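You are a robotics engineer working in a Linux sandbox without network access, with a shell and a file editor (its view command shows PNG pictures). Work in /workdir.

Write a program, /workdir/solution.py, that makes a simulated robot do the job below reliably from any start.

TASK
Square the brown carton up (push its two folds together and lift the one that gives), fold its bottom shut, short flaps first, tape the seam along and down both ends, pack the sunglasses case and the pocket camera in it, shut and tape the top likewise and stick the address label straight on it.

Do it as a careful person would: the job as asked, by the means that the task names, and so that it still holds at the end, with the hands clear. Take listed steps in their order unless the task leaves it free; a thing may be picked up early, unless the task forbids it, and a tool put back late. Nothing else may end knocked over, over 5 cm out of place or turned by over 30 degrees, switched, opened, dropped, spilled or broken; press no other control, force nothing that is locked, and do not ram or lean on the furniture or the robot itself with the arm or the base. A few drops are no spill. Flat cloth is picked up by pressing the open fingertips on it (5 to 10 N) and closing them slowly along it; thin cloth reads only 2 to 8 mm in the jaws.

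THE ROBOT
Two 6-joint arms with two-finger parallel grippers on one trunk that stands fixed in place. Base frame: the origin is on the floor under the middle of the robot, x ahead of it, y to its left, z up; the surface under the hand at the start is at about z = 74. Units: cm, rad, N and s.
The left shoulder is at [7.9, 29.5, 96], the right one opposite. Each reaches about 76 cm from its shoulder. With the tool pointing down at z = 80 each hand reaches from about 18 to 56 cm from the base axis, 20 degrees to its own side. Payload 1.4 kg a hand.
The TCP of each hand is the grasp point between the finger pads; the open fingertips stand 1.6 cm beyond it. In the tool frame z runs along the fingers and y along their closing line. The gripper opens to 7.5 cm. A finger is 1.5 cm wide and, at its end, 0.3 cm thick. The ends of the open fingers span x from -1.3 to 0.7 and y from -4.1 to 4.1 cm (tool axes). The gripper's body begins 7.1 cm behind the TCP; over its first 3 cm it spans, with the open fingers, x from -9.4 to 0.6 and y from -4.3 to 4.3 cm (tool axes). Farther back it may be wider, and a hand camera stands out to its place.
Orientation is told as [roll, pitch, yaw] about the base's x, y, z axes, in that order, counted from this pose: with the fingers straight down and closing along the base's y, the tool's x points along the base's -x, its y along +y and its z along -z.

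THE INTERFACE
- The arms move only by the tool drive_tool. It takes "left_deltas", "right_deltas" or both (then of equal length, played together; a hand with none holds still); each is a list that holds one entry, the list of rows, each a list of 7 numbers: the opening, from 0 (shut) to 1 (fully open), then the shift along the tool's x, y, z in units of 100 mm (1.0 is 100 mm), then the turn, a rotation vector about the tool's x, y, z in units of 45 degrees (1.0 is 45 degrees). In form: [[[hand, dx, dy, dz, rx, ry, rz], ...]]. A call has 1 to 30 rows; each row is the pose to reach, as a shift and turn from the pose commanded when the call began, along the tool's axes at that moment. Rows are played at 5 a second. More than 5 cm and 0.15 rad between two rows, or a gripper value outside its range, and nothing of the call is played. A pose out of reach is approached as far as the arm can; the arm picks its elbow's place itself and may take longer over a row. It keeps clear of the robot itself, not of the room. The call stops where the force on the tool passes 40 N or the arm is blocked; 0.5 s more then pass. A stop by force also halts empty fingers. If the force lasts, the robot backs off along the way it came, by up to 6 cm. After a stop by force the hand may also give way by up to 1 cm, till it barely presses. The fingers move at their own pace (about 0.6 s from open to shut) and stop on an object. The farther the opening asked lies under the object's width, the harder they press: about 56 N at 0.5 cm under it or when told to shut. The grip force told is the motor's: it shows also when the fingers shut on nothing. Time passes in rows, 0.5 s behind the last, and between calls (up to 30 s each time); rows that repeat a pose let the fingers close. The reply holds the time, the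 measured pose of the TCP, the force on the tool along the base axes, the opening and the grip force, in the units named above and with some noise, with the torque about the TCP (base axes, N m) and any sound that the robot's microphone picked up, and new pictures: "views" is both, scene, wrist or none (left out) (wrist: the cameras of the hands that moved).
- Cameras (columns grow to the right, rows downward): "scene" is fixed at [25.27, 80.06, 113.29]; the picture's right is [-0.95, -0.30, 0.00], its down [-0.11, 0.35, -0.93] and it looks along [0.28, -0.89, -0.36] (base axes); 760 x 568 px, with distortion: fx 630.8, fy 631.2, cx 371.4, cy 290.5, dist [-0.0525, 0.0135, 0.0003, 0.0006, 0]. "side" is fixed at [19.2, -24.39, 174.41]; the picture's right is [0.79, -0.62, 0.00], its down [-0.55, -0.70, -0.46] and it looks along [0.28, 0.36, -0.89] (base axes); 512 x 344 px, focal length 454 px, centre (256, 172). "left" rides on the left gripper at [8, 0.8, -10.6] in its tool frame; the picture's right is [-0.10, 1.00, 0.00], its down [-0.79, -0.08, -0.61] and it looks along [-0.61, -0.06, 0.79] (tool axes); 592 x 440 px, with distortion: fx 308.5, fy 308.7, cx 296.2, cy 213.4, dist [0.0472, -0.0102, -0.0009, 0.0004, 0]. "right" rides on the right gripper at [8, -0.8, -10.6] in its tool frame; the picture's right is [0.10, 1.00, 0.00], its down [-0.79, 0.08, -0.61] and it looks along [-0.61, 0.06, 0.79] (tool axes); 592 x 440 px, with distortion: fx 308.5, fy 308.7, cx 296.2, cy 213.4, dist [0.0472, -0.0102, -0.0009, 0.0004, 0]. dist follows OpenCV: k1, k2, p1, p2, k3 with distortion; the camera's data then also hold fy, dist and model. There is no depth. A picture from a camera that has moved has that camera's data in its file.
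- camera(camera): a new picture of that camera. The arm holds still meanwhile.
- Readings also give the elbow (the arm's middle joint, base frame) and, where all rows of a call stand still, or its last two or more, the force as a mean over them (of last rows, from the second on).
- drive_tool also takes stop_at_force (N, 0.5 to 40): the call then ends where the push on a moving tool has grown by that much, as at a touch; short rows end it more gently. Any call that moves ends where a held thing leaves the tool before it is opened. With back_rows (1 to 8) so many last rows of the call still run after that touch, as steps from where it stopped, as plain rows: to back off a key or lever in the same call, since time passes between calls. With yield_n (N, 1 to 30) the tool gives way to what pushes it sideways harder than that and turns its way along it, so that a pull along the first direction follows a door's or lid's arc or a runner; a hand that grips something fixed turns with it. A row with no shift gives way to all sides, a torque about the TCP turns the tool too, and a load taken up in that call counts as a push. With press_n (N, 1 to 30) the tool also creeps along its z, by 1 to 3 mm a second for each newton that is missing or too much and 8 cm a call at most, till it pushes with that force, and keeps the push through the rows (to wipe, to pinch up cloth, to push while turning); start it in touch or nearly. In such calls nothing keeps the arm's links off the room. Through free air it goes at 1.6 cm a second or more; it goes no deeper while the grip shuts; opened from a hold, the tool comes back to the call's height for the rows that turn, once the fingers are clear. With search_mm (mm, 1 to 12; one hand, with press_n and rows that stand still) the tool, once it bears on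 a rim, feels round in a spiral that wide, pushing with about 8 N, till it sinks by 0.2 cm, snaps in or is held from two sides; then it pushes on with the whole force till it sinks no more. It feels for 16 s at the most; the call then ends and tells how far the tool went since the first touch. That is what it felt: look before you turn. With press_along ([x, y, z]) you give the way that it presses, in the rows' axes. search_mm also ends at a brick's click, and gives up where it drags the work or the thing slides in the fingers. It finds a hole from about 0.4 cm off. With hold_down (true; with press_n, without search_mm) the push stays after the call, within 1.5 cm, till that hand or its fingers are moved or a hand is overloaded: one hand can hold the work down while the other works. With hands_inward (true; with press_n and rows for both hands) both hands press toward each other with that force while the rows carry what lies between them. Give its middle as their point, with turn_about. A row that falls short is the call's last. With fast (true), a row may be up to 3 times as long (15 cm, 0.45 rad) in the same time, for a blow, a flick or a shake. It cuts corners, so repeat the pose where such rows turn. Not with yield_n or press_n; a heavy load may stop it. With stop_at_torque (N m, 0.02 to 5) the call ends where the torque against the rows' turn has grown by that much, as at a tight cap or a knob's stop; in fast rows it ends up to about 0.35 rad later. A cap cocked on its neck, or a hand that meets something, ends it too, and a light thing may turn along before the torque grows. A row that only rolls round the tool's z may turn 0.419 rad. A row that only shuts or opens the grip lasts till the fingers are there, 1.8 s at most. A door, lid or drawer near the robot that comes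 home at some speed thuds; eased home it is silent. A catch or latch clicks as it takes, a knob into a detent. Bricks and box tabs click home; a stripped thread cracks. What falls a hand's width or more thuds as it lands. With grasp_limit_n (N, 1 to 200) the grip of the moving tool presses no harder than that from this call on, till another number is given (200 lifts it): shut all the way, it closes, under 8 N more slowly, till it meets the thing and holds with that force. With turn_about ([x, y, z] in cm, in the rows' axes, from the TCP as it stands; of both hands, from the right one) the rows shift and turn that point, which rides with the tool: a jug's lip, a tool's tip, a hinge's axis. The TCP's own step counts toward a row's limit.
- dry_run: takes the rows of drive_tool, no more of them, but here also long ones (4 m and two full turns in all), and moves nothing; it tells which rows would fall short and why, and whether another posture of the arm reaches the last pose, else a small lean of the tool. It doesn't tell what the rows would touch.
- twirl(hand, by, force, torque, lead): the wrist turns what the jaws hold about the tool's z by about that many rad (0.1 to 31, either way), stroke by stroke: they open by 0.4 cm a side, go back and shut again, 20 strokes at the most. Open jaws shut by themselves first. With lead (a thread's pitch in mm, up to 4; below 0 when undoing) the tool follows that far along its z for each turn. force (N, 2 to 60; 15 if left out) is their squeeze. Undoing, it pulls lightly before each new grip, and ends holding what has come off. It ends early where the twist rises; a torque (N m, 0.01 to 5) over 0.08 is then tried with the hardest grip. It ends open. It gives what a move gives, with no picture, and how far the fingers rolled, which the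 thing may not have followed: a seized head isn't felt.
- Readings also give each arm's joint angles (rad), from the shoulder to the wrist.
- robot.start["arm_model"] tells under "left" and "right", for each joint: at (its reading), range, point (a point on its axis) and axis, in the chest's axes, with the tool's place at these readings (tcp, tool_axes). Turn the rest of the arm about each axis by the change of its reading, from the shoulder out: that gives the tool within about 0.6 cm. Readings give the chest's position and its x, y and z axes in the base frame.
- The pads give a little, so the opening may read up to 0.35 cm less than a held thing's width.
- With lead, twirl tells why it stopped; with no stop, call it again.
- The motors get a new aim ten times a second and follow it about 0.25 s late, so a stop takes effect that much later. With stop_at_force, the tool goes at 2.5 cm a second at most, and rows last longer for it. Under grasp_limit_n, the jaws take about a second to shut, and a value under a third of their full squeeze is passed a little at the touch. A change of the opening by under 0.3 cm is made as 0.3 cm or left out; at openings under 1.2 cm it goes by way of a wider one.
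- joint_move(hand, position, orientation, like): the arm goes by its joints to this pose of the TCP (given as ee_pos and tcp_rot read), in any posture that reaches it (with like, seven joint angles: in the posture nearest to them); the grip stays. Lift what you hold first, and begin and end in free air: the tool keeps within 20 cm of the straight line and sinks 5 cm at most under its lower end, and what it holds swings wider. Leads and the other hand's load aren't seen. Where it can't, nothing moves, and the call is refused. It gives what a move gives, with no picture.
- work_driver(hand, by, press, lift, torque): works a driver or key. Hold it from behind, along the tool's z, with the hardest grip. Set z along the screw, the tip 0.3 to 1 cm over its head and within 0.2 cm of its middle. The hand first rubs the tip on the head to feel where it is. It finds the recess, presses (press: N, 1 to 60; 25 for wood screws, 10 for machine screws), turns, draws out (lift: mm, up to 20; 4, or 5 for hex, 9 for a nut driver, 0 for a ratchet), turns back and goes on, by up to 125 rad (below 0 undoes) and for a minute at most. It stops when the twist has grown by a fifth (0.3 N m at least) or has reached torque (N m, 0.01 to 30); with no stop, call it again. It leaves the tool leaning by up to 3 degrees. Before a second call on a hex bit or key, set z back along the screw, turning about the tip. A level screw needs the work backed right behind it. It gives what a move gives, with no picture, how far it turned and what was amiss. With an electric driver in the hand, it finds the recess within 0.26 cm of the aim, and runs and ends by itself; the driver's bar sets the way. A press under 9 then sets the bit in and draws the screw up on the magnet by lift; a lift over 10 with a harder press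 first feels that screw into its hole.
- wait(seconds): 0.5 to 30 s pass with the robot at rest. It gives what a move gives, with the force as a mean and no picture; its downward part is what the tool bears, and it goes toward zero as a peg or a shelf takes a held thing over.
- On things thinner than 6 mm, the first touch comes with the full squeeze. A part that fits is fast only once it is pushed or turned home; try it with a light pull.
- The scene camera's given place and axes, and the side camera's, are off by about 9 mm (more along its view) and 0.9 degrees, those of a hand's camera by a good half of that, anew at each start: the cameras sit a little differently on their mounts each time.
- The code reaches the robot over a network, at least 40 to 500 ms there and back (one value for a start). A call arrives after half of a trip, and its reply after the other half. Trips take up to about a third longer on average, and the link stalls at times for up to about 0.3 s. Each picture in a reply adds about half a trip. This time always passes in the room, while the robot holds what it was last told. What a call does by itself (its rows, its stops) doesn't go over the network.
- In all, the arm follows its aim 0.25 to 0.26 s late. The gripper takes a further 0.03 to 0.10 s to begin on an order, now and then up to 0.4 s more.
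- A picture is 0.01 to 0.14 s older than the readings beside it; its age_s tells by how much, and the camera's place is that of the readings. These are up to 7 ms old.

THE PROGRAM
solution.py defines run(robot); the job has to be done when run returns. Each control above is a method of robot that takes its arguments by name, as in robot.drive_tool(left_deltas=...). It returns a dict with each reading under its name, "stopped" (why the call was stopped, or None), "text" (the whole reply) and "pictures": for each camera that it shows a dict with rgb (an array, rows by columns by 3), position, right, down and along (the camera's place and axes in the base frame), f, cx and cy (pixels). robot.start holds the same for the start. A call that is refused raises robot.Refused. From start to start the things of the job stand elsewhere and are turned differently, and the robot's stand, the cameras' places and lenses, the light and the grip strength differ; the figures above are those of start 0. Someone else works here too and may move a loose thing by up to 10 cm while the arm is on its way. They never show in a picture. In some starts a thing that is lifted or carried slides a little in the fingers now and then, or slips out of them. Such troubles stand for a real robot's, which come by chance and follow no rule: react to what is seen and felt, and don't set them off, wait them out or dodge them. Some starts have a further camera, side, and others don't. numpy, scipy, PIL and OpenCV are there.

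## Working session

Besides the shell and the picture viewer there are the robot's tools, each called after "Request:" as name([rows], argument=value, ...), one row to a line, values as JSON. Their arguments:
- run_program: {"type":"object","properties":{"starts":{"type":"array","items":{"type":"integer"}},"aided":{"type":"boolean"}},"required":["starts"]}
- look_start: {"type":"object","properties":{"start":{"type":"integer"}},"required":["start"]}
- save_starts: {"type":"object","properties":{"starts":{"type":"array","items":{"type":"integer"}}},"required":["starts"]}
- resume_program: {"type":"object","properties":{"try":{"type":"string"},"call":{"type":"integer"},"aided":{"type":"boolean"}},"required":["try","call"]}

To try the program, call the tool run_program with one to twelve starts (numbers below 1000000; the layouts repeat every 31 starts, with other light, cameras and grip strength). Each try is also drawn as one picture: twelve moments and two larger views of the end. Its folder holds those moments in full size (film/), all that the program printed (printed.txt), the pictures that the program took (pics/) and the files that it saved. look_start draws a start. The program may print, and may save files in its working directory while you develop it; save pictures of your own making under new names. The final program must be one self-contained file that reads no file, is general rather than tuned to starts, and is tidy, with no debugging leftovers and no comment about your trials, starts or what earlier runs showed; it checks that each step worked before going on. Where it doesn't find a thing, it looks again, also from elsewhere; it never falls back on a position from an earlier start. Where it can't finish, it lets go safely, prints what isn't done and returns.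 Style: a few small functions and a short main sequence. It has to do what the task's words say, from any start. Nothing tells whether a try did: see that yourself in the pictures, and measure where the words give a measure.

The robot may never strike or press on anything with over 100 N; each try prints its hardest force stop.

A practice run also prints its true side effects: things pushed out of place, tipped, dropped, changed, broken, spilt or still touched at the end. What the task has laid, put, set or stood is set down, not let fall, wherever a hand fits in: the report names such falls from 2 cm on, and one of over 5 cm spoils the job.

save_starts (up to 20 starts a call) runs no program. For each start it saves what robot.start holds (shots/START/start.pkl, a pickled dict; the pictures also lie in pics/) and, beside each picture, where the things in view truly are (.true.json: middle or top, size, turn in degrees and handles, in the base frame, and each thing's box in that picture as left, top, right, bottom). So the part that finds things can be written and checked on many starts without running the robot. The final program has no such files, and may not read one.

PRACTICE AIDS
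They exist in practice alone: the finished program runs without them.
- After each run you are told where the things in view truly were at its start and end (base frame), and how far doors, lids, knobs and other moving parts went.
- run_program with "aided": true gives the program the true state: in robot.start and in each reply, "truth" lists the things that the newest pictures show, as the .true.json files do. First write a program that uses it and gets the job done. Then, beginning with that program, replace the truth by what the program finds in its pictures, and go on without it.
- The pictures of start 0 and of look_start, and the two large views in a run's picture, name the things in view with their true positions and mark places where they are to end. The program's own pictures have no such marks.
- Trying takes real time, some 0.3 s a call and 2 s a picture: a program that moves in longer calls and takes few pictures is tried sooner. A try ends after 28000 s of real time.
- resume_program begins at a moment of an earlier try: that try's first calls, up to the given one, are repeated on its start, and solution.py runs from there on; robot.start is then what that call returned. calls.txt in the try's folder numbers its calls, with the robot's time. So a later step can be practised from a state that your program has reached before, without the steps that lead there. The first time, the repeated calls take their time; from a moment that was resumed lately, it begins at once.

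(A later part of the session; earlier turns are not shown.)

```bash
cd /workdir && cat src/g_main.py src/e_packing.py; cat dev/mk; cat dev/x9.py
```

```text
# ---------------------------------------------------------------- the job

def open_carton(job):
    attempt(job, survey)
    attempt(job, square_up)


def fold_flaps(job):
    attempt(job, fold_short_flaps)
    attempt(job, drag_to, job.tape_spot)
    attempt(job, fold_long_flaps)


def shut_bottom(job):
    attempt(job, stand_up, job.spot, FLAP)
    fold_flaps(job)


def tape_bottom(job):
    attempt(job, turn_gun)
    attempt(job, tape_seam)


def fill_carton(job):
    attempt(job, slide_carton, job.spot.moved(4, 2))
    attempt(job, lay_on_side)
    attempt(job, stand_up, job.spot, 0.5)
    attempt(job, drag_to, packing_spot(job))
    attempt(job, pack_case)
    attempt(job, pack_camera)


def shut_top(job):
    attempt(job, drag_to, job.spot, 3)
    fold_flaps(job)


def tape_top(job):
    attempt(job, tape_seam)
    attempt(job, return_gun)


def stick_label(job):
    attempt(job, make_way_for_label)
    attempt(job, place_label)
    attempt(job, press_label)


def run(robot):
    job = Job(robot)
    stages = [open_carton, shut_bottom, tape_bottom, fill_carton, shut_top, tape_top, stick_label]
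    for k, stage in enumerate(stages):
        try:
            stage(job)
        except Trouble:
            print("Not done:", ", ".join(left.__name__.replace("_", " ") for left in stages[k:]))
            return
    print("The carton is packed, taped and labelled.")


# ---------------------------------------------------------------- packing

PACKING_TILT = -13    # lifts the hand's camera clear of the short flap
GRIP_HEIGHT = 0.9    # of the fingertips over the item's underside


def item_grip(job, name, item, blocks):
    """A deep, square grip across an item, near to the hand's tilt in the carton, and how easily the hand gets there."""
    hand = job.rig.right

    def way(flip, lean, sideways, along, higher):
        R = item.R @ turn(Y, sideways) @ tool(flip, lean)
        height = GRIP_HEIGHT + higher - SIZES[name][2] / 2 + abs(sideways) / 25
        return Way(item.at(0, -along * sind(flip) * SIZES[name][1], height) + abs(sideways) / 50 * R[:, 2], R, WIDE)

    def ease(flip, lean, sideways, along, higher):
        grip = way(flip, lean, sideways, along, higher)
        reach = hand.joints(grip.shifted(3 * Z))[1] / 3
        if reach < 0:
            return reach - 10
        balls = hand.balls(grip)
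        room = clearance(np.vstack([balls + (0, 0, up, 0) for up in (0.3, 2, 4, 6)]), blocks)
        return min(reach, room / 0.5, 1.5 - abs(sideways) / 16 - higher)
    options = itertools.product((90, -90), (PACKING_TILT, -5, 3), (0, -8, 8, -16, 16), (0.1, 0.22, 0), (0, 0.4))
    option = easiest(sorted(options, key=lambda option: 2 * option[1] + abs(option[2])), ease)
    return way(*option), ease(*option)


def handy_place(job, name, blocks):
    """The nearest place that an item can be slid to, and gripped at."""
    item, half = job.loose[name], SIZES[name] / 2 - 0.5
    rim = np.vstack([beads(item.at(x, -half[1]), item.at(x, half[1]), 0.5, 6) for x in (-half[0], half[0])])

    def overhang(shift):
        return max(abs(job.tray.local(item.p + shift)[:2]) - TRAY[:2]) if item.p[2] - half[2] > TRAY_TOP else -10

    def ease(shift):
        room = min(clearance(rim + np.r_[share * shift, 0], blocks) for share in (0.3, 0.6, 1))
        if room < min(1, clearance(rim, blocks)) or overhang(shift) > max(-2, overhang(ZERO)):
            return -100
        return item_grip(job, name, Frame(item.p + shift, item.R), blocks)[1] / (1 if shift.any() else 0.6)
    shifts = [item.R @ (x, y, 0) for x, y in itertools.product(np.arange(-15, 16, 2.5), (0, -3, 3, -6, 6, -9, 9))]
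    return Frame(item.p + easiest([(shift,) for shift in sorted(shifts, key=norm)], ease)[0], item.R)


def slide_item(job, name, place, blocks):
    """Press the fingertips on an item and draw it along, as far as they stay on it."""
    hand, item = job.rig.right, job.loose[name]
    points = np.linspace(item.p, place.p, int(norm(place.p - item.p) / 3) + 2) + SIZES[name][2] / 2 * Z

    def path(aside, roll):
        tools = [tool(heading(item.p - shoulder(hand.side)) + aside, lean, roll) for lean in range(10, 56, 5)]
        return [easiest([(Way(p, R, 0),) for R in tools], lambda way: hand.ease([way.shifted(-Z)], blocks))[0] for p in points]
    ways = path(*easiest(itertools.product((0, 15, -15, 30, -30), (0, -90, 90)), lambda *option: hand.ease(path(*option), blocks)))
    job.note("slide", name, item.local(place.p), hand.ease(ways, blocks), ways[0].R[:, 2], ways[0].R[:, 0], ways[-1].R[:, 2])
    approach(job, {hand: above(hand, ways[0], ways[0].p[2] + 5)}, 98)
    hand.settle(ways[0].shifted(1.5 * Z))
    for way in [ways[0].pushing(-9 * Z), *(way.pushing(3 * unit(place.p - item.p) - 9 * Z) for way in ways[1:])]:
        hand.move(way, step=1, hold=1)
        job.note("slid", job.where(name))
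        if norm(hand.miss(firmly=True)) > 2:
            break
    hand.back_off(5 * Z - 3 * hand.R[:, 2])
    withdraw(job, hand)


def with_flaps_up(box):
    return box.moved(z=(FLAP - HIGH) / 2), CARTON + (1, 1, FLAP / 2 + 0.5)


def in_carton(box, x, height, lean, grip=0.0):
    """The fingertips over the carton's floor, with the wrist leaning back from the far wall."""
    return Way(box.at(x, 2, BOARD + height - HIGH), box.R @ turn(Y, -lean) @ tool(-90, PACKING_TILT), grip)


def packing_spot(job):
    """The free place nearest to the work spot where the right hand gets at the items and fits down into the carton."""
    hand = job.rig.right
    grips = [item_grip(job, name, handy_place(job, name, blocks), blocks)[0]
             for name, blocks in (("case", job.blocks("case")), ("camera", job.blocks("case", "camera")))]

    def ease(spot):
        if not job.is_free(spot, 4.5, 1.5):
            return -100
        box = spot.moved(z=HIGH + BOARD)
        ways = [in_carton(box, *way) for way in ((0.5, 1.5, 9), (0.5, 8, 8), (3.3, 1, 15), (5, 5.5, 18), (-1.2, 2.5, 6))]
        return min(*(hand.joints(way)[1] / 4 for way in ways), *(max(0.7, clearance(hand.balls(grip), [with_flaps_up(box)]) / 0.5) for grip in grips))
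    shifts = sorted(itertools.product((2, 0, -2, -4, -6), range(10, -12, -2), (25, 35, 45, 55)), key=lambda shift: norm((shift - vec(0, 0, 35)) / (1, 1, 4)))
    spot, = easiest([(level(*job.spot.at(dx, dy), yaw),) for dx, dy, yaw in shifts], ease)
    job.note("spot", spot.p - job.spot.p, spot.yaw, ease(spot))
    return spot


def grip_item(job, name):
    """Take an item in the jaws, first sliding it to where it can be gripped. Tells the grip."""
    hand, blocks = job.rig.right, [*job.blocks(name), with_flaps_up(job.carton)]
    for slides_left in (3, 2, 1, 0):
        item, place = job.find_loose(name), handy_place(job, name, blocks)
        if place.near(item, 1, 1) or not slides_left:
            break
        slide_item(job, name, place, blocks)
        job.loose[name] = place
    grip, ease = item_grip(job, name, item, blocks)
    job.note("grip", name, ease, item.local(grip.p), item.R.T @ grip.R[:, 2])
    expect(ease > -0.5, f"the hand does not get at the {name}")
    approach(job, {hand: above(hand, grip, grip.p[2] + 8)}, 98)
    grip = grip.shifted(job.last_look(hand, name, item).p - item.p)
    hand.settle(grip.shifted(3.5 * Z))
    hand.move(grip, step=1.5, hold=1)
    expect(norm(hand.miss()) < 1.2, f"the fingers did not get round the {name}")
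    hand.set_jaws(0, grasp_limit_n=30)
    job.note("gripped", job.where(name))
    expect(hand.holds(SIZES[name][0], 0.6), f"the {name} is not in the jaws")
    return grip.jaws(0)


def way_into_carton(hand, box):
    return [*(above(hand, in_carton(box, 0.5, 10, 8), TABLE + HIGH + up) for up in (FLAP + 7, 4)), in_carton(box, 0.7, 8, 8)]


def lower_item(job, name, x, lean):
    """Bring an item down to the carton's floor, holding it so lightly at the end that it lies down level."""
    hand, (over, *ways) = job.rig.right, way_into_carton(job.rig.right, job.carton)
    job.rig.travel({hand: over})
    hand.settle(over)
    job.note("over")
    for way, squeeze in zip(ways + [in_carton(job.carton, x, GRIP_HEIGHT + up, lean) for up in (4.4, 1.4, 0.2)], (30, 30, 30, 30, 7)):
        hand.move(way, step=1.2, hold=2, steer=0.3, grasp_limit_n=squeeze)
        job.note("down", job.where(name))
        expect(hand.miss()[2] > -2.2, f"the {name} did not go down into the carton")


def leave_carton(job):
    hand = job.rig.right
    hand.move(*(way.jaws(None) for way in way_into_carton(hand, job.carton)[::-1] if way.p[2] > hand.p[2] - 1), step=2)


def lay_back(job, grip):
    hand = job.rig.right
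    job.rig.travel({hand: above(hand, grip, 98)})
    hand.move(above(hand, grip, grip.p[2] + 8), grip.shifted(3 * Z), grip, step=2, hold=1)


def fallen(job, name, grip):
    """Where to look for an item that has slipped out of the jaws."""
    hand = job.rig.right
    floor = TRAY_TOP if (abs(job.tray.local(hand.p)) < TRAY)[:2].all() else TABLE
    return level(*hand.p[:2], floor + SIZES[name][2] / 2, job.loose[name].yaw + heading(hand.R[:, 1]) - heading(grip.R[:, 1]))


def pack(job, name, x, lean):
    """Set an item down on the carton's floor. If it does not get there, lay it back."""
    hand, box = job.rig.right, job.find_upright()
    grip = grip_item(job, name)
    try:
        hand.move(grip.shifted(3 * Z), above(hand, grip, grip.p[2] + 8), above(hand, grip, 98), step=2.5)
        lower_item(job, name, x, lean)
    except Trouble:
        over_carton = (abs(box.local(hand.p)) < CARTON)[:2].all()
        if hand.holds(SIZES[name][0], 1):
            if over_carton:
                leave_carton(job)
            lay_back(job, grip)
            raise
        if not over_carton:
            job.loose[name] = fallen(job, name, grip)
            raise
    hand.set_jaws(SIZES[name][0] + 0.7)
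    del job.loose[name]
    job.note("released", job.where(name))
    hand.move(in_carton(box, x, max(5.5, hand.p[2] - TABLE), lean, None), step=2)
    hand.set_jaws(2, grasp_limit_n=FULL_GRIP)
    leave_carton(job)
    withdraw(job, hand)


def pack_case(job):
    if "case" in job.loose:
        pack(job, "case", 0.5, 10)


def draw_case_aside(job):
    """Draw the case to the near wall, to make room for the camera."""
    hand, box = job.rig.right, job.find_upright()
    over, *ways = way_into_carton(hand, box)
    approach(job, {hand: over}, 98)
    places = ((1.5, 5.5, 10), (4.8, 5.5, 20), (4.8, 2.5, 20), (-1.2, 2.5, 6), (-0.5, 5.5, 6))
    hand.move(*ways, *(in_carton(box, *place) for place in places), step=1.2)
    job.note("slid", job.where("case"))
    leave_carton(job)
    withdraw(job, hand)


def pack_camera(job):
    if "camera" in job.loose:
        draw_case_aside(job)
        pack(job, "camera", 3.3, 17)
#!/usr/bin/env python3
# mk exp.py [run_prefix call]  -> solution.py (dev build)
import sys,glob,pickle,base64
s=''.join(open(f).read() for f in sorted(glob.glob('/workdir/src/*.py')))+open('/workdir/dev/harness.py').read()
def stream(run,name):
    f=open(sorted(glob.glob(f'/workdir/runs/{run}*'))[-1]+'/'+name,'rb')
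    while True:
        try: yield pickle.load(f)
        except EOFError: return
if len(sys.argv)>2:
    L=[(next(r['clock'] for k,r in stream(run,'replies.pkl') if k==int(n)),next(st for st in stream(run,'state.pkl') if st[0]==int(n))) for run,n in zip(sys.argv[2::2],sys.argv[3::2])]
    s=s.replace('RESUME = None','RESUME = '+repr(base64.b64encode(pickle.dumps(L)).decode()))
import os
s=s.replace('QUIET = ()','QUIET = '+repr(tuple(os.environ.get('Q','').split(',')))+'; UNTIL = '+os.environ.get('U','0'))
compile(s,'s','exec')
open('/workdir/solution.py','w').write(s+open('/workdir/dev/'+sys.argv[1]).read())
STEPS = [(survey,), (square_up,), (stand_up, 'job.spot', 'FLAP'), (fold_short_flaps,), (drag_to, 'job.tape_spot'), (fold_long_flaps,), (turn_gun,), (tape_seam,),
         (slide_carton, 'job.spot.moved(4, 2)'), (lay_on_side,), (stand_up, 'job.spot', '0.5'), (drag_to, 'packing_spot(job)'), (pack_case,), (pack_camera,), (drag_to, 'job.spot', '3'), (fold_short_flaps,),
         (drag_to, 'job.tape_spot'), (fold_long_flaps,), (tape_seam,), (return_gun,), (make_way_for_label,), (place_label,), (press_label,)]
def experiment(job):
    while job.done < (UNTIL or len(STEPS)):
        f, *a = STEPS[job.done]; job.done += 1; a = [eval(x, globals(), dict(job=job)) for x in a]
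        attempt(job, f, *a)
        job.note('== ' + f.__name__)
```

```bash
cd /workdir && cat src/c_steps.py
```

```text
# ---------------------------------------------------------------- making up the carton

def rest_way(hand, swing=-40, lean=22):
    """Where a hand waits: swung in, with its camera on the work, or swung out of the other's way."""
    azimuth = swing * hand.side
    return Way(shoulder(hand.side) + turn(Z, azimuth) @ vec(22, 0, 2 + 0.4 * lean), tool(azimuth, lean), WIDE)


def resting(hand):
    return norm(hand.way.p - rest_way(hand).p) < 1


def above(hand, way, height):
    """A way raised to a height, and leaning out or in as far as the arm's reach needs there."""
    way = way.shifted(max(0, height - way.p[2]) * Z).pushing(ZERO)
    axis = turn(Z, hand.joints(way)[0][0]) @ -Y
    options = [(way._replace(R=turn(axis, angle) @ way.R),) for angle in sorted(range(-40, 70, 5), key=abs)]
    return easiest(options, lambda raised: hand.ease([raised]))[0]


def withdraw(job, *hands, height=103):
    job.rig.move({hand: above(hand, hand.way, height) for hand in hands}, grasp_limit_n=FULL_GRIP)
    job.rig.travel({hand: rest_way(hand) for hand in job.rig.hands if hand in hands or hand.aside})
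    for hand in job.rig.hands:
        hand.aside = False


def approach(job, goals, height=103):
    """Bring hands over their goals and down to them, a resting hand making room."""
    plans = {hand: above(hand, way, height) for hand, way in goals.items()}
    for hand in job.rig.hands:
        hand.aside = hand not in goals and (hand.aside or resting(hand))
        if hand.aside:
            plans[hand] = rest_way(hand, 15)
    job.rig.travel(plans)
    job.rig.move(goals, hold=1, steer=0.8)


def get_clear(job):
    """Take the hands off whatever they touch or pinch, and back to where they rest."""
    busy = [hand for hand in job.rig.hands if not resting(hand)]
    for hand in busy:
        hand.back_off(ZERO)
        hand.set_jaws(min(hand.opening + 2.5, WIDE))
    for hand in busy:
        if hand.p[2] < 99:
            hand.back_off(2 * Z - 2 * hand.R[:, 2])
    if busy:
        withdraw(job, *busy)


def attempt(job, step, *arguments):
    """Do a step. Where it goes wrong, get clear and begin it anew, with a new look."""
    for tries_left in (3, 2, 1, 0):
        try:
            return step(job, *arguments)
        except Trouble as trouble:
            print(f"{step.__name__}: {trouble}")
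            job.note("TROUBLE")
            for _ in range(2):
                with contextlib.suppress(Trouble):
                    get_clear(job)
            if not tries_left:
                raise


def fold_way(hand, flat, x, lean, out, inset=0.0, higher=0.0):
    """The jaws so far open that, with the outer fingertip on the table, the inner one is level with a fold's crease."""
    fold, height = (LONG / 2, 0.42) if hand.side > 0 else (-LONG / 2 - SHORT, 0.6 + higher)
    spread = height / (sind(lean) * cosd(out))
    p = flat.at(x, fold + hand.side * (spread / 2 * cosd(lean) - inset), height / 2 + 0.15)
    return Way(p, flat.R @ turn(Y, -out) @ turn(X, -hand.side * lean) @ DOWN, spread - 0.6)


def fold_path(angle):
    """How far the right fingertip has gone with its fold when the carton is open by an angle."""
    return 13.3 * vec(0, 1 - cosd(angle), max(0, sind(angle) - 0.035))


def fold_ways(job, flat, higher=0.0):
    """Places on the two folds for the hands, and how easily they get there, clear of what stands beside the carton."""
    def ease(hand, way):
        high = way.shifted(flat.R @ fold_path(60)) if hand.side < 0 else way
        return hand.ease([way.shifted(0.9 * hand.side * flat.R[:, 1]), high], job.blocks())
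    postures = {job.rig.left: ((19, 10), (14, 10), (19, 0)), job.rig.right: ((19, 10), (19, 0))}
    ways = {hand: easiest([(fold_way(hand, flat, 0, lean, out, higher=higher),) for lean, out in options], functools.partial(ease, hand))[0]
            for hand, options in postures.items()}
    return ways, min(itertools.starmap(ease, ways.items()))


def make_room(job):
    """Slide the flat carton, if need be, to where both hands get at its folds."""
    flat = job.carton

    def ease(place):
        return min(fold_ways(job, place)[1], job.room_around(place.moved(y=-SHORT / 2), (HIGH / 2 + FLAP, (LONG + SHORT) / 2)) / 0.6,
                   (place.p[0] - job.edge - 6 - 17 * abs(sind(place.yaw))) / 2, (25 - abs(place.yaw)) / 10)

    def pressing(hand, x, out):
        return [fold_way(hand, place, x, 19, out, 5).shifted(0.7 * Z) for place in (flat, goal)]
    shifts = sorted(itertools.product(range(-14, 5, 2), range(-7, 8), (0, 0.5, 1)), key=lambda shift: norm(shift * vec(1, 1, flat.yaw / 4)))
    goal, = easiest([(level(*flat.p + vec(dx, dy, 0), flat.yaw * (1 - share)),) for dx, dy, share in shifts], ease)
    job.note("room", ease(flat), ease(goal), goal.p - flat.p, goal.yaw - flat.yaw)
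    if ease(goal) < ease(flat) + 0.4:
        return
    paths = {hand: easiest([(pressing(hand, x, out),) for x in (0, -3) for out in (10, 0, 20, 30)], hand.ease)[0] for hand in job.rig.hands}
    approach(job, {hand: start.shifted(2.5 * Z) for hand, (start, _) in paths.items()}, 92)
    for k in (0, 1, 1):
        job.rig.move({hand: path[k].pushing(-5 * Z) for hand, path in paths.items()}, step=0.7, hold=2, steer=0.8 * k)
    job.rig.move({hand: end.shifted(2.5 * Z) for hand, (_, end) in paths.items()}, step=1.5)
    withdraw(job, *job.rig.hands)
    job.carton = goal
    job.find_lying([2])


def meet_folds(job, higher):
    """Come down beside the folds and slide in against them. Tells the ways there, unless a finger has landed on something."""
    rig, tube = job.rig, job.carton
    across, ways = tube.R[:, 1], fold_ways(job, tube, higher)[0]
    approach(job, {hand: way.shifted(1.1 * hand.side * across + 2.5 * Z) for hand, way in ways.items()}, 92)
    for gap, inward in ((1.1, 0), (0, 4)):
        rig.move({hand: way.shifted(gap * hand.side * across).pushing(-4 * Z - inward * hand.side * across) for hand, way in ways.items()}, step=0.5, hold=2)
        job.note("meet")
    apart = norm(rig.left.p - rig.right.p) - norm(ways[rig.left].p - ways[rig.right].p)
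    if abs(apart) < 1.5 and all(hand.p[2] < way.p[2] + 0.55 for hand, way in ways.items()):
        return [way._replace(p=hand.p) for hand, way in ways.items()]


def open_fold(job, low, fold, force):
    """Push the folds together and lift the right one. If it does not give, lower it again. Tells whether the finger slid off."""
    rig, left, right = job.rig, job.rig.left, job.rig.right

    def push(angle, newtons):
        """Tells how much nearer the fingertips are than on the flat carton."""
        top = fold.shifted(job.carton.R @ fold_path(angle))
        line = newtons * unit(top.p - low.p)
        rig.move({left: low.pushing(line * (1, 1, 0) - 4 * Z), right: top.pushing(-line)}, step=0.7, hold=1)
        job.note("push", angle, newtons, norm(low.p - fold.p) - norm(left.p - right.p))
        return norm(low.p - fold.p) - norm(left.p - right.p)
    for angle, newtons, least, most in [(0, 9, -1, 2.5), (10, 14, -1, 3), (10, force, -1, 4), (20, force, -1, 4), (28, 19, -1, 4), (40, 11, 1.5, 4), (52, 7, 2, 7)]:
        nearer = push(angle, newtons)
        if nearer < least and not MOCK:
            push(10, 3)
        if not least < nearer < most and not MOCK:
            break
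    right.back_off(-(0.5 + 0.5 * (right.p[2] - TABLE)) * job.carton.R[:, 1])
    job.note("let go")
    return nearer >= most


def foot_way(job, tube, lean):
    """The left fingertips at the foot of the left wall, leaning away from it, and how easily they get there."""
    def ease(way):
        return job.rig.left.ease([way, way.shifted(lean / 25 * tube.R[:, 1])], job.blocks())
    way, = easiest([(Way(tube.at(0, LONG / 2 + 0.4, 0.4), tube.R @ turn(Y, -out) @ turn(X, -lean) @ DOWN, 0),) for out in (10, 0, 20)], ease)
    return way, ease(way)


def corner_way(tube, angle, spread=4.5):
    """The right jaws astride the opened carton's upper right edge."""
    lean = np.interp(angle, (20, 60), (19, 31))
    corner = vec(0, -LONG / 2 - BOARD - SHORT * cosd(angle), 2 * BOARD + SHORT * sind(angle))
    lower_tip = corner + spread * sind(lean) * vec(0, np.tan(np.radians(min(lean, 90 - angle))), -1)
    return Way(tube.at(*lower_tip + spread / 2 * turn(X, lean) @ Y), tube.R @ turn(Y, -12) @ turn(X, lean) @ DOWN, spread)


def crease_walls(job):
    """Slide the opened carton away from the tape gun and bend its walls past square, so that they spring back to it."""
    rig, left, right, tube = job.rig, job.rig.left, job.rig.right, job.carton
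    across, sliding_at = tube.R[:, 1], max(55, job.opened + 8)

    def ease(slide):
        return min(foot_way(job, tube.moved(y=-slide), 48)[1], right.ease([corner_way(tube.moved(y=-slide), angle) for angle in (90, 110, 135)]))

    def squeeze(angle, slide, lean):
        foot, corner = foot_way(job, tube.moved(y=-slide), lean)[0], corner_way(tube.moved(y=-slide), angle)
        diagonal = tube.R @ vec(0, LONG + SHORT * cosd(angle), -SHORT * sind(angle))
        push = diagonal * min(5 + 3 * (angle - job.opened), 50) / (LONG * SHORT * sind(angle))
        return {left: foot.pushing(-push * (1, 1, 0)), right: corner.pushing(push)}
    slide, = easiest([(slide,) for slide in range(13)], ease)
    lean = 19 if slide else 48
    start = {hand: way.pushing(ZERO).shifted(1.5 * hand.side * across) for hand, way in squeeze(job.opened, 0, lean).items()}
    approach(job, {hand: way.shifted(3 * Z) for hand, way in start.items()}, 96)
    rig.move({left: start[left], right: start[right].shifted(0.5 * Z)}, step=1)
    steps = [(angle, 0, lean) for angle in np.arange(job.opened, sliding_at, 10)] + [(sliding_at, slide * k / 3, lean) for k in (1, 2, 3)]
    for step in steps + [(angle, slide, 48) for angle in np.linspace(sliding_at, 104, 6)]:
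        rig.settle(squeeze(*step), within=0.8, tries=2, firmly=True, step=1)
        job.note("crease", *step)
    job.carton, left.bias, right.bias = tube.moved(y=-slide), ZERO, ZERO
    right.move(right.way.pushing(2 * across - 12 * Z), hold=1)
    job.note("steep")
    left.move(above(left, foot_way(job, job.carton, 25)[0].shifted(10 * across), TABLE + 15))
    job.note("left gone")
    right.move(*(corner_way(job.carton, angle).pushing(-10 * Z) for angle in (120, 135)), step=0.7)
    rig.call("wait", seconds=20)
    job.note("pressed")
    right.move(*(corner_way(job.carton, angle).pushing(-force * Z) for angle, force in ((115, 3), (95, 0))), step=1)
    job.note("released")


def square_up(job):
    angles, higher = (2, 14, 28, 42, 58, 74, 90), 0.0
    job.find_lying(angles)
    for force in (23, 25, 27, 29, 30, 30):
        if job.opened > 8:
            crease_walls(job)
        else:
            make_room(job)
            if ways := meet_folds(job, higher):
                higher += -0.1 if open_fold(job, *ways, force) else 0.06
        job.rig.move({hand: hand.way.pushing(ZERO).shifted(4 * Z + hand.side * job.carton.R[:, 1]) for hand in job.rig.hands}, step=1)
        withdraw(job, *job.rig.hands)
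        job.opened = 90
        job.find_lying(angles)
        if job.opened > 80:
            return
    raise Trouble("the carton did not open")


def flap_grip(spot, lean, along=0.0, tilt=90.0):
    """The far long flap of an upright carton (tilt 90), or the upper one of a lying carton (0), in the jaws."""
    R = spot.R @ turn(Y, tilt - 90)
    return Way(spot.p + R @ vec(SHORT / 2 + BOARD / 2, along, HIGH / 2 + FLAP - 3), R @ tool(90, lean))


def stand_up(job, spot, foot):
    """Take the lying carton by its upper flap and stand it on a spot. foot: its lower end's length."""
    hand, tube = job.rig.right, job.find_lying([job.opened], foot)
    middle = tube.moved(0, -SHORT * cosd(job.opened), SHORT * (sind(job.opened) - 0.5) + BOARD)

    def path(lean, along, first):
        ways = [flap_grip(middle, lean, along, 0)._replace(R=flap_grip(middle, lean, along, first).R)]
        for tilt in np.linspace(first, 90, 5):
            share = (tilt - first) / (90 - first)
            x, y, _ = middle.p + share * (spot.p - middle.p)
            z = TABLE + (HIGH / 2 + foot) * sind(tilt) + (SHORT / 2 + BOARD) * cosd(tilt) + 2 * min(1, 4 * share)
            ways.append(flap_grip(level(x, y, z, tube.yaw + share * (spot.yaw - tube.yaw)), lean, along, tilt))
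        ways[1] = ways[1]._replace(p=ways[0].p + 3.5 * Z)
        return [ways[0].shifted(-5 * ways[0].R[:, 2])] + ways
    options = [(lean, along, first) for first in (15, 25, 35) for lean in (40, 30, 50, 60) for along in (0, -3, 3)]
    before, start, lifted, *ways = path(*easiest(options, lambda *option: hand.ease(path(*option))))
    approach(job, {hand: before.jaws(5.5)})
    hand.move(start, step=2, hold=1)
    job.note("at flap")
    hand.move(start.jaws(1.8), lifted.jaws(0), step=1, hold=3, grasp_limit_n=25)
    job.note("pinched")
    expect(hand.holds(BOARD, 0.25), "the flap is not in the jaws")
    hand.move(*ways, step=2.5, hold=1, steer=0.8)
    job.note("upright")
    hand.move(ways[-1].shifted(-2.3 * Z), step=1, hold=1)
    hand.set_jaws(3)
    hand.move(hand.way.shifted(-5 * hand.way.R[:, 2]))
    withdraw(job, hand)
    job.carton = spot.moved(z=foot + HIGH)
    job.find_upright()


def bend_short_flap(job, end):
    """Pinch a short flap and bend it in between the long ones, which keeps the carton square."""
    box = job.find_upright()

    def way(angle, reach, lean, out):
        hinge = box.at(0, end * LONG / 2)
        return Way(hinge + box.R @ turn(X, end * angle) @ vec(-1.5, 0, reach), box.R @ turn(X, end * lean) @ tool(0, out))

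    def path(out):
        bends = [(angle, 4.5, angle) for angle in (27, 39, 50, 62, 35)]
        return [way(*place, out) for place in ((0, 10, 22), (0, 4.5, 15), (12, 4.5, 15), *bends, (33, 11, 33))]
    options = [(hand, out) for out in (28, 20, 36, 10) for hand in job.rig.hands[::-end]]
    hand, out = easiest(options, lambda hand, out: hand.ease(path(out), job.blocks()))
    over, down, pinch, *bend, back, free = path(out)
    approach(job, {hand: over.jaws(4.5)})
    hand.move(down, step=2, hold=1)
    hand.move(pinch.jaws(0), hold=3, grasp_limit_n=20)
    job.note("pinched", hand.name, out)
    expect(hand.holds(0.5, 0.4), "the flap is not in the jaws")
    hand.move(*bend, hold=1)
    job.note("bent")
    hand.move(back)
    hand.set_jaws(3)
    hand.move(free)
    withdraw(job, hand)
    job.flaps[int(end < 0)] = 28


def on_flap(hinge, inward, angle, reach, force, gap=0.6):
    """The point on the outer face of a flap that is folded by an angle, and a push against it there."""
    along, outward = cosd(angle) * Z + sind(angle) * inward, sind(angle) * Z - cosd(angle) * inward
    return hinge + reach * along + gap * outward, -force * outward


def fold_short_flaps(job):
    job.find_upright()
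    for end, angle in zip((1, -1), job.flaps):
        if angle < 15:
            bend_short_flap(job, end)
    rig, box = job.rig, job.find_upright()

    def ways(angle, reach, force, gap=0.6, lean=None):
        plans = {}
        for hand in rig.hands:
            p, push = on_flap(box.at(0, hand.side * LONG / 2), -hand.side * box.R[:, 1], angle, reach, force, gap)
            plans[hand] = Way(p, box.R @ tool(-90 * hand.side, lean or 48 - angle / 10), 4.5, push)
        return plans
    approach(job, ways(10, 5.5, 0, 3.5))
    for angle in range(20, 131, 10):
        rig.move(ways(angle, np.interp(angle, (40, 100), (5.5, 4.8)), np.interp(angle, (25, 60, 130), (0, 2.5, 3.5))), step=1, steer=0.5, firmly=True)
        job.note("flaps")
    rig.move(ways(140, 4.8, 6), step=1)
    rig.call("wait", seconds=30)
    job.note("pressed")
    for plans in (ways(100, 4.8, 0, lean=34), ways(45, 4.8, 0, 2, 34), ways(10, 9, 0, 2, 34)):
        rig.move(plans, step=1.5)
    withdraw(job, *rig.hands)
    job.flaps[:2] = 86
    job.find_upright()
    expect(job.flaps[:2].min() > 70, "the short flaps did not stay down")


def drag_to(job, spot, near_enough=1.5):
    """Slide the open carton to a spot by one of its long flaps."""
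    hand, box = job.rig.right, job.find_upright()
    goal = spot.moved(z=box.p[2] - TABLE)
    if box.near(goal, near_enough, 7):
        return

    def path(back, lean):
        start, end = (flap_grip(frame.moved(-back, 0, -HIGH / 2), lean, -2) for frame in (box, goal))
        return [start.shifted(5 * Z), start, end.shifted(0.2 * Z), end.shifted(5 * Z)]
    options = itertools.product((0, SHORT + BOARD), (35, 45, 55, 25, 15))
    over, start, end, free = path(*easiest(options, lambda *option: hand.ease(path(*option))))
    approach(job, {hand: over.jaws(5)})
    hand.move(start, step=2, hold=1)
    hand.set_jaws(0, grasp_limit_n=20)
    expect(hand.holds(0.5, 0.4), "the flap is not in the jaws")
    hand.move(end, step=2, hold=1)
    hand.set_jaws(3.5)
    hand.move(free)
    withdraw(job, hand)
    job.carton = goal
    expect(job.find_upright().near(goal, 3, 10), "the carton did not get to its place")


def seam_gapes(view, box):
    """Whether the carton's dark inside shows between the long flaps."""
    light = sample(view.light, view.project(np.array([box.at(x, y) for x in np.arange(-3.5, 3.6, 0.25) for y in np.arange(-2, 6.1, 0.5)])))
    return np.mean(light < np.percentile(light, 70) - 1) > 0.07


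def look_along_seam(job):
    """From the seam's line, the right hand sees best where it runs and how the long flaps stand. Tells the view."""
    hand, box = job.rig.right, job.carton
    hand.aside = False
    job.rig.travel({hand: above(hand, Way(box.at(0, -12, 16), box.R @ tool(90, 30), WIDE), 0)})
    view, = take_views(job.rig, [hand])
    angles, slack = ((5, 52), CARTON_SLACK) if seam_gapes(view, box) else ((90,), (4, 1, 1, 1, 1))
    shapes = [(0, 88, 88, *pair) for pair in itertools.product(angles, repeat=2)]
    box, shape, share = locate(carton_parts, box, [view], 4, (-8, -4, 0, 4, 8), shapes, slack)
    job.seen("seam", box, shape, share, [view], carton_parts)
    expect(share > 0.45, "the carton is not where it stood")
    job.carton, job.flaps[2:] = box, shape[3:]
    return view


def fold_long_flaps(job):
    rig, box = job.rig, job.find_upright()
    axes = {rig.left: box.R @ tool(0, 50), rig.right: box.R @ tool(125, 50, -20)}

    def ways(angle, reach, force, gap=0.6):
        plans = {}
        for hand in rig.hands:
            hinge = box.at(-hand.side * SHORT / 2, hand.side * np.interp(angle, (68, 92), (0, 1.5)), BOARD / 2)
            p, push = on_flap(hinge, hand.side * box.R[:, 0], angle, reach, force, gap)
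            plans[hand] = Way(p, axes[hand], 0, push)
        return plans
    approach(job, ways(0, 5.5, 0, 3.5))
    for angle in range(0, 85, 7):
        rig.settle(ways(angle, 5.5, 0.28 * min(angle, 11 + 0.28 * angle)), within=0.3, tries=4, firmly=True, step=1)
        job.note("flaps", angle, rig.left.bias, rig.right.bias)
    rig.move(ways(92, 5.5, 11), step=1)
    rig.call("wait", seconds=30)
    job.note("pressed")
    for plans in (ways(70, 5.5, 2), ways(50, 6, 0, 1), ways(40, 8, 0, 3)):
        rig.move(plans, step=1.5)
    withdraw(job, *rig.hands)
    job.flaps[2:] = 53
    job.find_upright()
    look_along_seam(job)
    expect(job.flaps[2:].min() > 36, "the long flaps sprang open again")


def on_short_wall(hand, middle, R, force=0.0, gap=0.0):
    inward = -hand.side * middle.R[:, 1]
    return Way(middle.p - (LONG / 2 + BOARD + gap) * inward, R, 0, force * inward)


def carry_between(job, places, axes, force):
    """Clamp the carton's short walls between two fingertips and take the point midway through the places."""
    rig, gap = job.rig, 0.0

    def held(k, **options):
        return {hand: on_short_wall(hand, places[k], axes[hand][k], **options) for hand in rig.hands}
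    approach(job, held(0, gap=2.8))
    for _ in range(2):
        rig.move(held(0, force=force, gap=gap), step=1, hold=2)
        gap += (norm(rig.left.p - rig.right.p) - norm(rig.left.way.p - rig.right.way.p)) / 2
        job.note("held", gap)
    expect(abs(gap - 0.4) < 1.2, "the carton is not between the fingertips")
    for k in range(1, len(places)):
        rig.move(held(k, force=force, gap=gap), step=1.2, hold=1, steer=0.4)
        job.note("carried")
    rig.move(held(-1, gap=2.8), step=1)
    withdraw(job, *rig.hands)


def slide_carton(job, spot):
    """Slide the shut carton to a spot, between both hands."""
    start = job.find_upright().moved(z=-HIGH / 2)
    places = [level(x, y, start.p[2], yaw) for x, y, yaw in np.linspace((*start.p[:2], start.yaw), (*spot.p[:2], spot.yaw), 5)]

    def ease(hand, R):
        return min(hand.ease([on_short_wall(hand, place, R, gap=gap) for gap in (1.5, 2.8)], [(place, CARTON)]) for place in places[::4])
    axes = {hand: [max((tool(-azimuth * hand.side, lean, roll) for azimuth in (60, 75, 90, 105) for lean in (35, 45, 55) for roll in range(-90, 91, 30)),
                       key=lambda R: ease(hand, R))] * len(places) for hand in job.rig.hands}
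    carry_between(job, places, axes, 3)
    job.carton = places[-1].moved(z=HIGH / 2)
    expect(job.find_upright().near(places[-1], 5, 12), "the carton did not get to its place")


def lay_on_side(job):
    """Lift the carton by its near side, so that it swings over, and lay it down with its open end toward the robot."""
    start, hands = job.find_upright().moved(-4.5, 0, -HIGH / 2 - 1), job.rig.hands
    shares, heights = (0, 0.2, 0.45, 0.75, 1, 1, 1), TABLE + vec(start.p[2] - TABLE, 13.5, 16, 18, 18.5, 14.5, 11.6)

    def plan(dx, dy):
        end = job.spot.at(dx, dy)
        places = [level(*(start.p + share * (end - start.p))[:2], z, (1 - share) * start.yaw) for share, z in zip(shares, heights)]

        def rolled(hand, lean):
            return [turn(Y, 60 * share - lean) @ turn(X, -45 * hand.side) @ DOWN for share in shares]

        def ease(hand, axes):
            return hand.ease([on_short_wall(hand, place, R, gap=2.8) for place, R in zip(places, axes)], job.blocks())
        axes = {hand: easiest([(rolled(hand, lean),) for lean in (50, 60, 40, 68)], lambda axes: ease(hand, axes))[0] for hand in hands}
        return places, axes, min(ease(hand, axes[hand]) for hand in hands)
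    places, axes, _ = easiest((plan(dx, dy) for dy in (3, 0, 7, 11) for dx in (7, 4, 1)), lambda places, axes, ease: ease)
    carry_between(job, places, axes, 7)
    job.carton, job.flaps = level(*(places[-1].p + X)[:2], TABLE, 0), np.zeros(4)
    job.find_lying([90], 0.5)
```

```bash
cd /workdir && cat src/d_taping.py; cat dev/harness.py
```

```text
# ---------------------------------------------------------------- the tape gun

GUN_AXES = DOWN @ turn(Z, 180)    # in the hand that tapes with it
ROLLER_IN_HAND = GUN_AXES.T @ (ROLLER - HANDLE)
ON_TOP, ON_WALL = -6.5 * Z, 5.5 * Y    # the roller's push


def handle_grip(gun, lean=None):
    """The grip for taping, or with a lean the one turned the other way round, for shifting the gun."""
    R = gun.R @ (GUN_AXES if lean is None else tool(0, lean))
    return Way(gun.at(*HANDLE) + R @ FINGERTIP, R, 0)


def grip_gun(job, grip):
    hand = job.rig.left
    approach(job, {hand: grip.shifted(7 * Z).jaws(5.5)}, 98)
    job.last_look(hand, "tape gun", job.gun)
    hand.move(grip.jaws(5.5), step=2, hold=1)
    expect(norm(hand.miss()) < 1.2, "the fingers did not get round the tape gun's handle")
    hand.set_jaws(0, grasp_limit_n=FULL_GRIP)
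    job.note("gun gripped")
    expect(hand.holds(2.2, 0.4), "the tape gun is not in the jaws")
    hand.work_with(load=GUN_WEIGHT, load_at=grip.R.T @ (job.gun.at(1.2) - grip.p) + FINGERTIP)


def release_gun(job, grip):
    hand = job.rig.left
    hand.settle(grip.shifted(0.8 * Z).pushing(-0.5 * Z))
    hand.work_with()
    hand.move(grip, step=1, hold=1)
    hand.set_jaws(5.5)
    hand.move(hand.way.shifted(7 * Z))
    job.note("gun released")
    withdraw(job, hand)


def shift_gun(job, goal):
    hand, gun = job.rig.left, job.gun
    lean, = easiest([(10,), (20,), (30,), (40,)], lambda lean: hand.ease([handle_grip(gun, lean), handle_grip(goal, lean)]))
    grip_gun(job, handle_grip(gun, lean))
    hand.move(*(handle_grip(place, lean).shifted(1.2 * Z) for place in (gun, goal)), step=2)
    job.gun = goal
    release_gun(job, handle_grip(goal, lean))
    expect(job.find_gun().near(goal, 2.5, 10), "the tape gun did not get to its place")


def turn_gun(job):
    """Turn the gun on its board so that the hand can take it for taping."""
    def place(angle, nearer):
        R = turn(Z, angle)
        return Frame(vec(*job.gun_board.at(3.4 - nearer, 1)[:2], GUN_HEIGHT) - R @ ROLL, R)
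    options = itertools.product((-55, -62, -70), (6, 9, 12, 3))
    gun = job.find_gun()
    job.gun_home = job.gun_home or gun
    shift_gun(job, place(*easiest(options, lambda *option: job.rig.left.ease([handle_grip(place(*option))]))))


def return_gun(job):
    job.find_gun()
    shift_gun(job, job.gun_home)


def gun_way(box, along, height, slope, push=ZERO):
    """The roller's middle over the seam, with the handle leading at a slope. Heights count from the shut flaps."""
    forward, up = vec(0, -cosd(slope), -sind(slope)), vec(0, -sind(slope), cosd(slope))
    R = box.R @ np.column_stack([forward, up, -X]) @ GUN_AXES
    return Way(box.at(0, along, height + 0.45), R, 0, box.R @ push)


def gun_ready(box):
    return gun_way(box, 14, 7, 38)


@contextlib.contextmanager
def holding_gun(job):
    """The left hand has the gun ready beyond the carton, and lays it back whatever happens."""
    hand, grip = job.rig.left, handle_grip(job.find_gun())
    grip_gun(job, grip)
    try:
        hand.move(grip.shifted(10 * Z), step=2)
        hand.work_with(ROLLER_IN_HAND, hand.load, hand.load_at)
        job.rig.travel({hand: gun_ready(job.carton.moved(-8))})
        yield
    finally:
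        if hand.holds(2.2, 0.8) or MOCK:
            beside = gun_ready(job.carton.moved(-8))
            hand.back_off((beside.p - hand.p) * Z)
            hand.move(beside)
            hand.work_with(FINGERTIP, hand.load, hand.load_at)
            job.rig.travel({hand: grip.shifted(10 * Z)})
            release_gun(job, grip)
        hand.work_with()


def line_up(job):
    """See where the seam runs, and how far the gun has sagged sideways in the jaws."""
    def gun(numbers):
        return Frame(hand.tcp, hand.R @ GUN_AXES).child(nudge(numbers)).moved(*-HANDLE)
    hand = job.rig.left
    hand.settle(gun_ready(job.carton))
    view = look_along_seam(job)
    numbers, (share,) = fit(lambda numbers: tape_parts(gun(numbers)), vec(0, -1, 0, 0, 2, 0), (0.5, 0.5, 0.5, 1, 3, 1), [view], (16, 12, 8, 5, 3))
    job.seen("tape", gun(numbers), (), share, [view], tape_parts)
    expect(share > 0.4, "the tape gun has slid in the jaws")
    sag = (gun(numbers).at(*ROLLER) - hand.p) @ hand.R[:, 2]
    hand.work_with(hand.point + sag * Z, hand.load, hand.load_at)
    job.note("sag", sag, numbers)


def roll(hand, box, along, height, slope, push=ZERO):
    """Move the roller, and tell how far along the seam and how high it has got."""
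    hand.move(gun_way(box, along, height, slope, push), step=1.2, hold=1, steer=0.5)
    hand.rig.job.note("roll", along, height, slope, box.local(hand.p) - 0.45 * Z)
    return box.local(hand.p)[1:] - (0, 0.45)


def roll_up_wall(hand, box):
    """Start a strip on the near wall and carry it over the edge. Tells where on the top it has got to, and whether it stuck."""
    wall = -LONG / 2 - BOARD - ROLLER_RADIUS
    hand.move(gun_way(box, 0, 4, 60), gun_way(box, wall - 2, 3.5, 80))
    hand.settle(gun_way(box, wall - 2, -4.5, 80))
    hand.rig.heard = ""
    for height in (-4.5, -4.5, -2.5):
        wall, _ = roll(hand, box, wall, height, 80, ON_WALL)
    stuck = hand.rig.has_heard("rip")
    roll(hand, box, wall, -1, 80, 0.8 * ON_WALL)
    roll(hand, box, wall, 2.4, 80)
    hand.settle(gun_way(box, wall + 2.2, 2.4, 77))
    return wall + 2.2, stuck


def roll_along_top(hand, box, start, slope):
    """Lay tape from a start, over the far edge and down that wall. Tells whether it was heard to come off the roll all the way."""
    _, top = roll(hand, box, start, ROLLER_RADIUS + (slope - 45) / 60, slope, ON_TOP)    # the gun hangs lower as it gets steeper
    expect(-1.2 < top - ROLLER_RADIUS < 2.5, "the roller did not land on the flaps")
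    stuck = []
    for along in np.linspace(start, 7, int((7 - start) / 2.7) + 1)[1:]:
        _, last = roll(hand, box, along, top, np.interp(along, (start, 7), (slope, 40)), ON_TOP)
        stuck.append(hand.rig.has_heard("rip"))
    for along in range(8, 16):
        wall, height = roll(hand, box, along, top, 38, ON_TOP)
        if height < last - 0.6 or MOCK and along == 11:
            return roll_down_and_cut(hand, box, wall, last - ROLLER_RADIUS) and all(stuck)
    raise Trouble("the tape gun did not find the carton's far edge")


def roll_down_and_cut(hand, box, wall, top):
    roll(hand, box, wall + 0.3, top - 1.2, 33)
    wall, _ = roll(hand, box, wall, top - 1.5, 30, -0.8 * ON_WALL)
    hand.rig.heard = ""
    for down in (3, 4.8):
        wall, _ = roll(hand, box, wall, top - down, 30, -ON_WALL)
    stuck = hand.rig.has_heard("rip")
    for slope in (30, 40, 48, 54, 60):
        roll(hand, box, wall, top - 4.8, slope, -0.35 * ON_WALL)
        if hand.rig.has_heard("snap"):
            break
    hand.move(gun_way(box, wall + 2.5, top - 4, 45), gun_way(box, wall + 2.5, 9, 45), step=2)
    return stuck


def pin_carton(job, way, stages):
    """Bring the right fingertips down on the carton, by stages of a height and a push."""
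    hand = job.rig.right
    hand.settle(way.shifted((stages[0][0] + 3) * Z), tries=2)
    for height, force in stages:
        hand.move(way.shifted(height * Z).pushing(-force * Z), step=1.2, hold=1, steer=0.7)
        job.note("pin")
        expect(norm(hand.miss(firmly=True)) < 3, "the fingertips slid off the flaps")


def tack_flaps(job):
    """Hold both long flaps shut at the near end, a finger on each, and tape their far half."""
    hand, box = job.rig.left, job.carton
    spread = np.clip(SHORT * (1 - sind(job.flaps[2:].min())) + 2, 5.6, WIDE)
    pin_carton(job, Way(box.at(0, -6.5, 0.45), box.R @ tool(90, 45), spread), ((3, 1), (2, 4), (1, 8), (0.3, 13), (0, 17)))
    hand.settle(gun_way(box, -1, 3, 45))
    roll_along_top(hand, box, -1, 45)
    hand.other.back_off(7 * Z)


def lay_strip(job):
    """Pin the carton down beside the seam and lay one strip from wall to wall."""
    hand, box = job.rig.left, job.carton
    ways = [(Way(box.at(5.5, 0, 0.45), box.R @ tool(*posture), 0),) for posture in ((122, 60, -28), (120, 52, -35), (135, 65, -8))]
    pin, = easiest(ways, lambda way: hand.other.ease([way.shifted(-Z)], job.blocks()))
    pin_carton(job, pin, ((0, 5), (0, 13), (0, 20)))
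    start, stuck = roll_up_wall(hand, box)
    stuck &= roll_along_top(hand, box, start, 75)
    hand.other.back_off(2 * Z - 3 * pin.R[:, 2])
    withdraw(job, hand.other)
    expect(stuck, "the tape did not stick all the way")


def tape_seam(job):
    job.find_upright()
    with holding_gun(job):
        line_up(job)
        if not job.is_shut():
            tack_flaps(job)
            line_up(job)
            expect(job.is_shut(), "the tape did not hold the flaps")
        lay_strip(job)
    job.flaps[:] = 90
    job.find_upright()
    look_along_seam(job)
    withdraw(job, job.rig.right)
    expect(job.is_shut(), "the tape did not hold the flaps")

# ======== dev harness
import builtins, pickle, base64, traceback
np.set_printoptions(precision=1, suppress=True, linewidth=250)
RESUME = None
QUIET = ()
def print(*a, **k):
    s = ' '.join(' '.join(f'{x:.2f}'.rstrip('0').rstrip('.') if isinstance(x, float) else str(x) for x in a).split()).replace('[ ', '[')
    with open('out.txt', 'a') as f: builtins.print(s, file=f)
def enc(o):
    if isinstance(o, tuple) and hasattr(o, '_fields'): return ('@', type(o).__name__, [enc(x) for x in o])
    if isinstance(o, dict): return {k: enc(v) for k, v in o.items()}
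    if isinstance(o, (list, tuple)): return type(o)(enc(x) for x in o)
    return o
def dec(o):
    if isinstance(o, tuple) and len(o) == 3 and isinstance(o[0], str) and o[0] == '@': return globals()[o[1]](*[dec(x) for x in o[2]])
    if isinstance(o, dict): return {k: dec(v) for k, v in o.items()}
    if isinstance(o, (list, tuple)): return type(o)(dec(x) for x in o)
    return o
_call = Rig.call
def call(self, name, **kw):
    r = _call(self, name, **kw); self.n += 1
    self.T.update({t['name']: t for t in r.get('truth') or []}); self.fresh = {t['name'] for t in r.get('truth') or []}
    if r.get('stopped') or 'out of reach' in r['text']: print(f'[{self.n}] STOP', r.get('stopped'), [l[:150] for l in r['text'].split('\n') if 'out of reach' in l])
    if r.get('heard') and r['heard'] != 'rip': print(f'[{self.n}] heard', r['heard'])
    if 'left_ee_pos' in r: self.last = r
    if not MOCK:
        with open('replies.pkl', 'ab') as f: pickle.dump((self.n, {k: v for k, v in r.items() if k != 'pictures'}), f)
        job = self.job
        with open('state.pkl', 'ab') as f: pickle.dump((self.n, enc(dict(T=self.T, hands=[{k: v for k, v in vars(h).items() if k != 'rig'} for h in self.hands], job={k: v for k, v in vars(job).items() if k not in ('rig', 'pictures')}))), f)
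    return r
Rig.call = call; Rig.n = 0; Rig.last = {}; Rig.fresh = (); Rig.T = {}; MOCK = False
def brief(T):
    c = T.get('brown carton'); o = []
    if c: o.append(f"C{c['centre']}y{c['yaw']:.0f}t{c['tilt']}".replace(' ', ''))
    for n, t in sorted(T.items()):
        if 'now' in t and abs(t['now']) > 0.5 and n.split()[2:] not in (['back', 'wall'], ['right', 'wall']): o.append(''.join(w[0] for w in n.split()[2:]) + f"={t['now']:.0f}")
    return ' '.join(o)
def note(self, tag, *a):
    g = self.rig
    if MOCK or tag in QUIET: return
    if tag == 'roll': return print(f'[{g.n}]', *a, gunerr(g), brief(g.T).split()[0], 'RIP' * ('rip' in (g.last.get('heard') or '')))
    print(f'[{g.n}]', tag, *a, *[f"{h.name[0].upper()}{h.p}e{h.way.p - h.p}" + (f'w{h.opening}' if h.way.grip == 0 and h.opening > 0.05 else '') for h in g.hands if not (resting(h) or h.aside)], gunerr(g), brief(g.T), 'RIP' * ('rip' in (g.last.get('heard') or '')))
def gunerr(g):
    h = g.left
    if norm(h.point) < 10 or 'blue tape gun' not in g.fresh: return ''
    return f"g{np.array(g.T['blue tape gun']['centre']) - (h.p - h.R @ GUN_AXES @ ROLLER)}"
def wall(T, k): return np.array(T['brown carton' + k]['centre'])
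NAMES = {'case': 'sunglasses case', 'camera': 'pocket camera', 'label': 'address label', 'tape gun': 'blue tape gun'}
def true_frame(T, what):
    if what in NAMES: t = T[NAMES[what]]; return level(*t['centre'], t['yaw'] + 90 * (what != 'tape gun'))
    if what == 'tray': return true_frame(T, 'case').moved(4.5)
    if what == 'lying carton': t = T['brown carton']; return level(*t['centre'], t['yaw'] + 90)
    if abs(wall(T, '')[2] - wall(T, ' back wall')[2]) > 7: return level(*(wall(T, '') + wall(T, ' back wall')) / 2, wrap(T['brown carton']['yaw'] + 90, 180))
    a, b = wall(T, ' left wall'), wall(T, ' right wall'); return level(*(a + b) / 2, wrap(heading(a - b) - 90, 180))
class TrueJob(Job):
    note = note
    def __init__(s, robot):
        pic = dict(position=[0, 0, 0], right=X, down=Y, along=Z)
        fake = type('F', (), dict(start=dict(pictures=dict(left=pic, right=pic), **{n + k: v for n in ('left', 'right') for k, v in (('_ee_pos', [30, 0, 100]), ('_tcp_rot', [0, 0, 0]), ('_gripper_width', 7.5))})))
        Job.__init__(s, fake if RESUME else robot); s.rig.robot = robot; s.rig.job = s; s.rig.T = {t['name']: t for t in robot.start.get('truth') or []}; s.gauge = ZERO; s.done = 0
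        if RESUME:
            s.rig.n, st = min(pickle.loads(base64.b64decode(RESUME)), key=lambda r: abs(r[0] - robot.start['clock']))[1]; st = dec(st); s.rig.T = {**st['T'], **s.rig.T}; vars(s).update(st['job'])
            for h, d in zip(s.rig.hands, st['hands']): vars(h).update(d)
    def seen(s, what, frame, numbers, share, views, model):
        try:
            t = true_frame(s.rig.T, what)
            if what == 'lying carton' and not s.gauge.any(): s.gauge = frame.p - t.p
            err = f'err{(frame.p - t.p - s.gauge)[:2]}{wrap(frame.yaw - t.yaw, 180):.0f}'
        except KeyError: err = ''
        if 'seen' not in QUIET or share < 0.6: print(f'[{s.rig.n}] seen', what, frame.p[:2], round(frame.yaw), np.round(numbers) if len(numbers) else '', f'q{share * 100:.0f}', err)
        ims = []
        for v in views:
            P = model(frame, *numbers); E = v.edges(P, 3); im = v.rgb.copy()
            for p, w in zip(v.project(E.mix @ corners_of(P)), E.weight): cv2.circle(im, tuple(np.int32(np.clip(p, -999, 999) * 16).tolist()), 22, (0, 255, 0) if w > 0 else (255, 0, 0), -1, cv2.LINE_AA, 4)
            ims.append(im)
        with open('views.pkl', 'ab') as f: pickle.dump((s.rig.n, what, enc(frame), numbers, share, dict(s.rig.T), [dict(jpg=cv2.imencode('.png', v.rgb)[1], camera=enc(v.camera), focal=v.focal, centre=v.centre, grey=v.hand.grey) for v in views]), f)
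        cv2.imwrite(f'seen_{s.rig.n:03}.jpg', np.hstack(ims)[:, :, ::-1])
    def where(s, name): return s.rig.T.get(NAMES[name], {}).get('centre', '')
    def lab(s):
        t = s.rig.T.get('address label'); return f"{t['centre']} y{t['yaw']} t{t['tilt']} {t.get('foot_top_z')}" if t else ''
    def snap(s, *names):
        for c in names: s.rig.call('camera', camera=c)
def run(robot):
    job = TrueJob(robot)
    try: experiment(job)
    except Exception: print(' | '.join(traceback.format_exc().split('\n')[-7:][::-1]))
def step(job, f, *a):
    f(job, *a); job.note('== ' + f.__name__)
```

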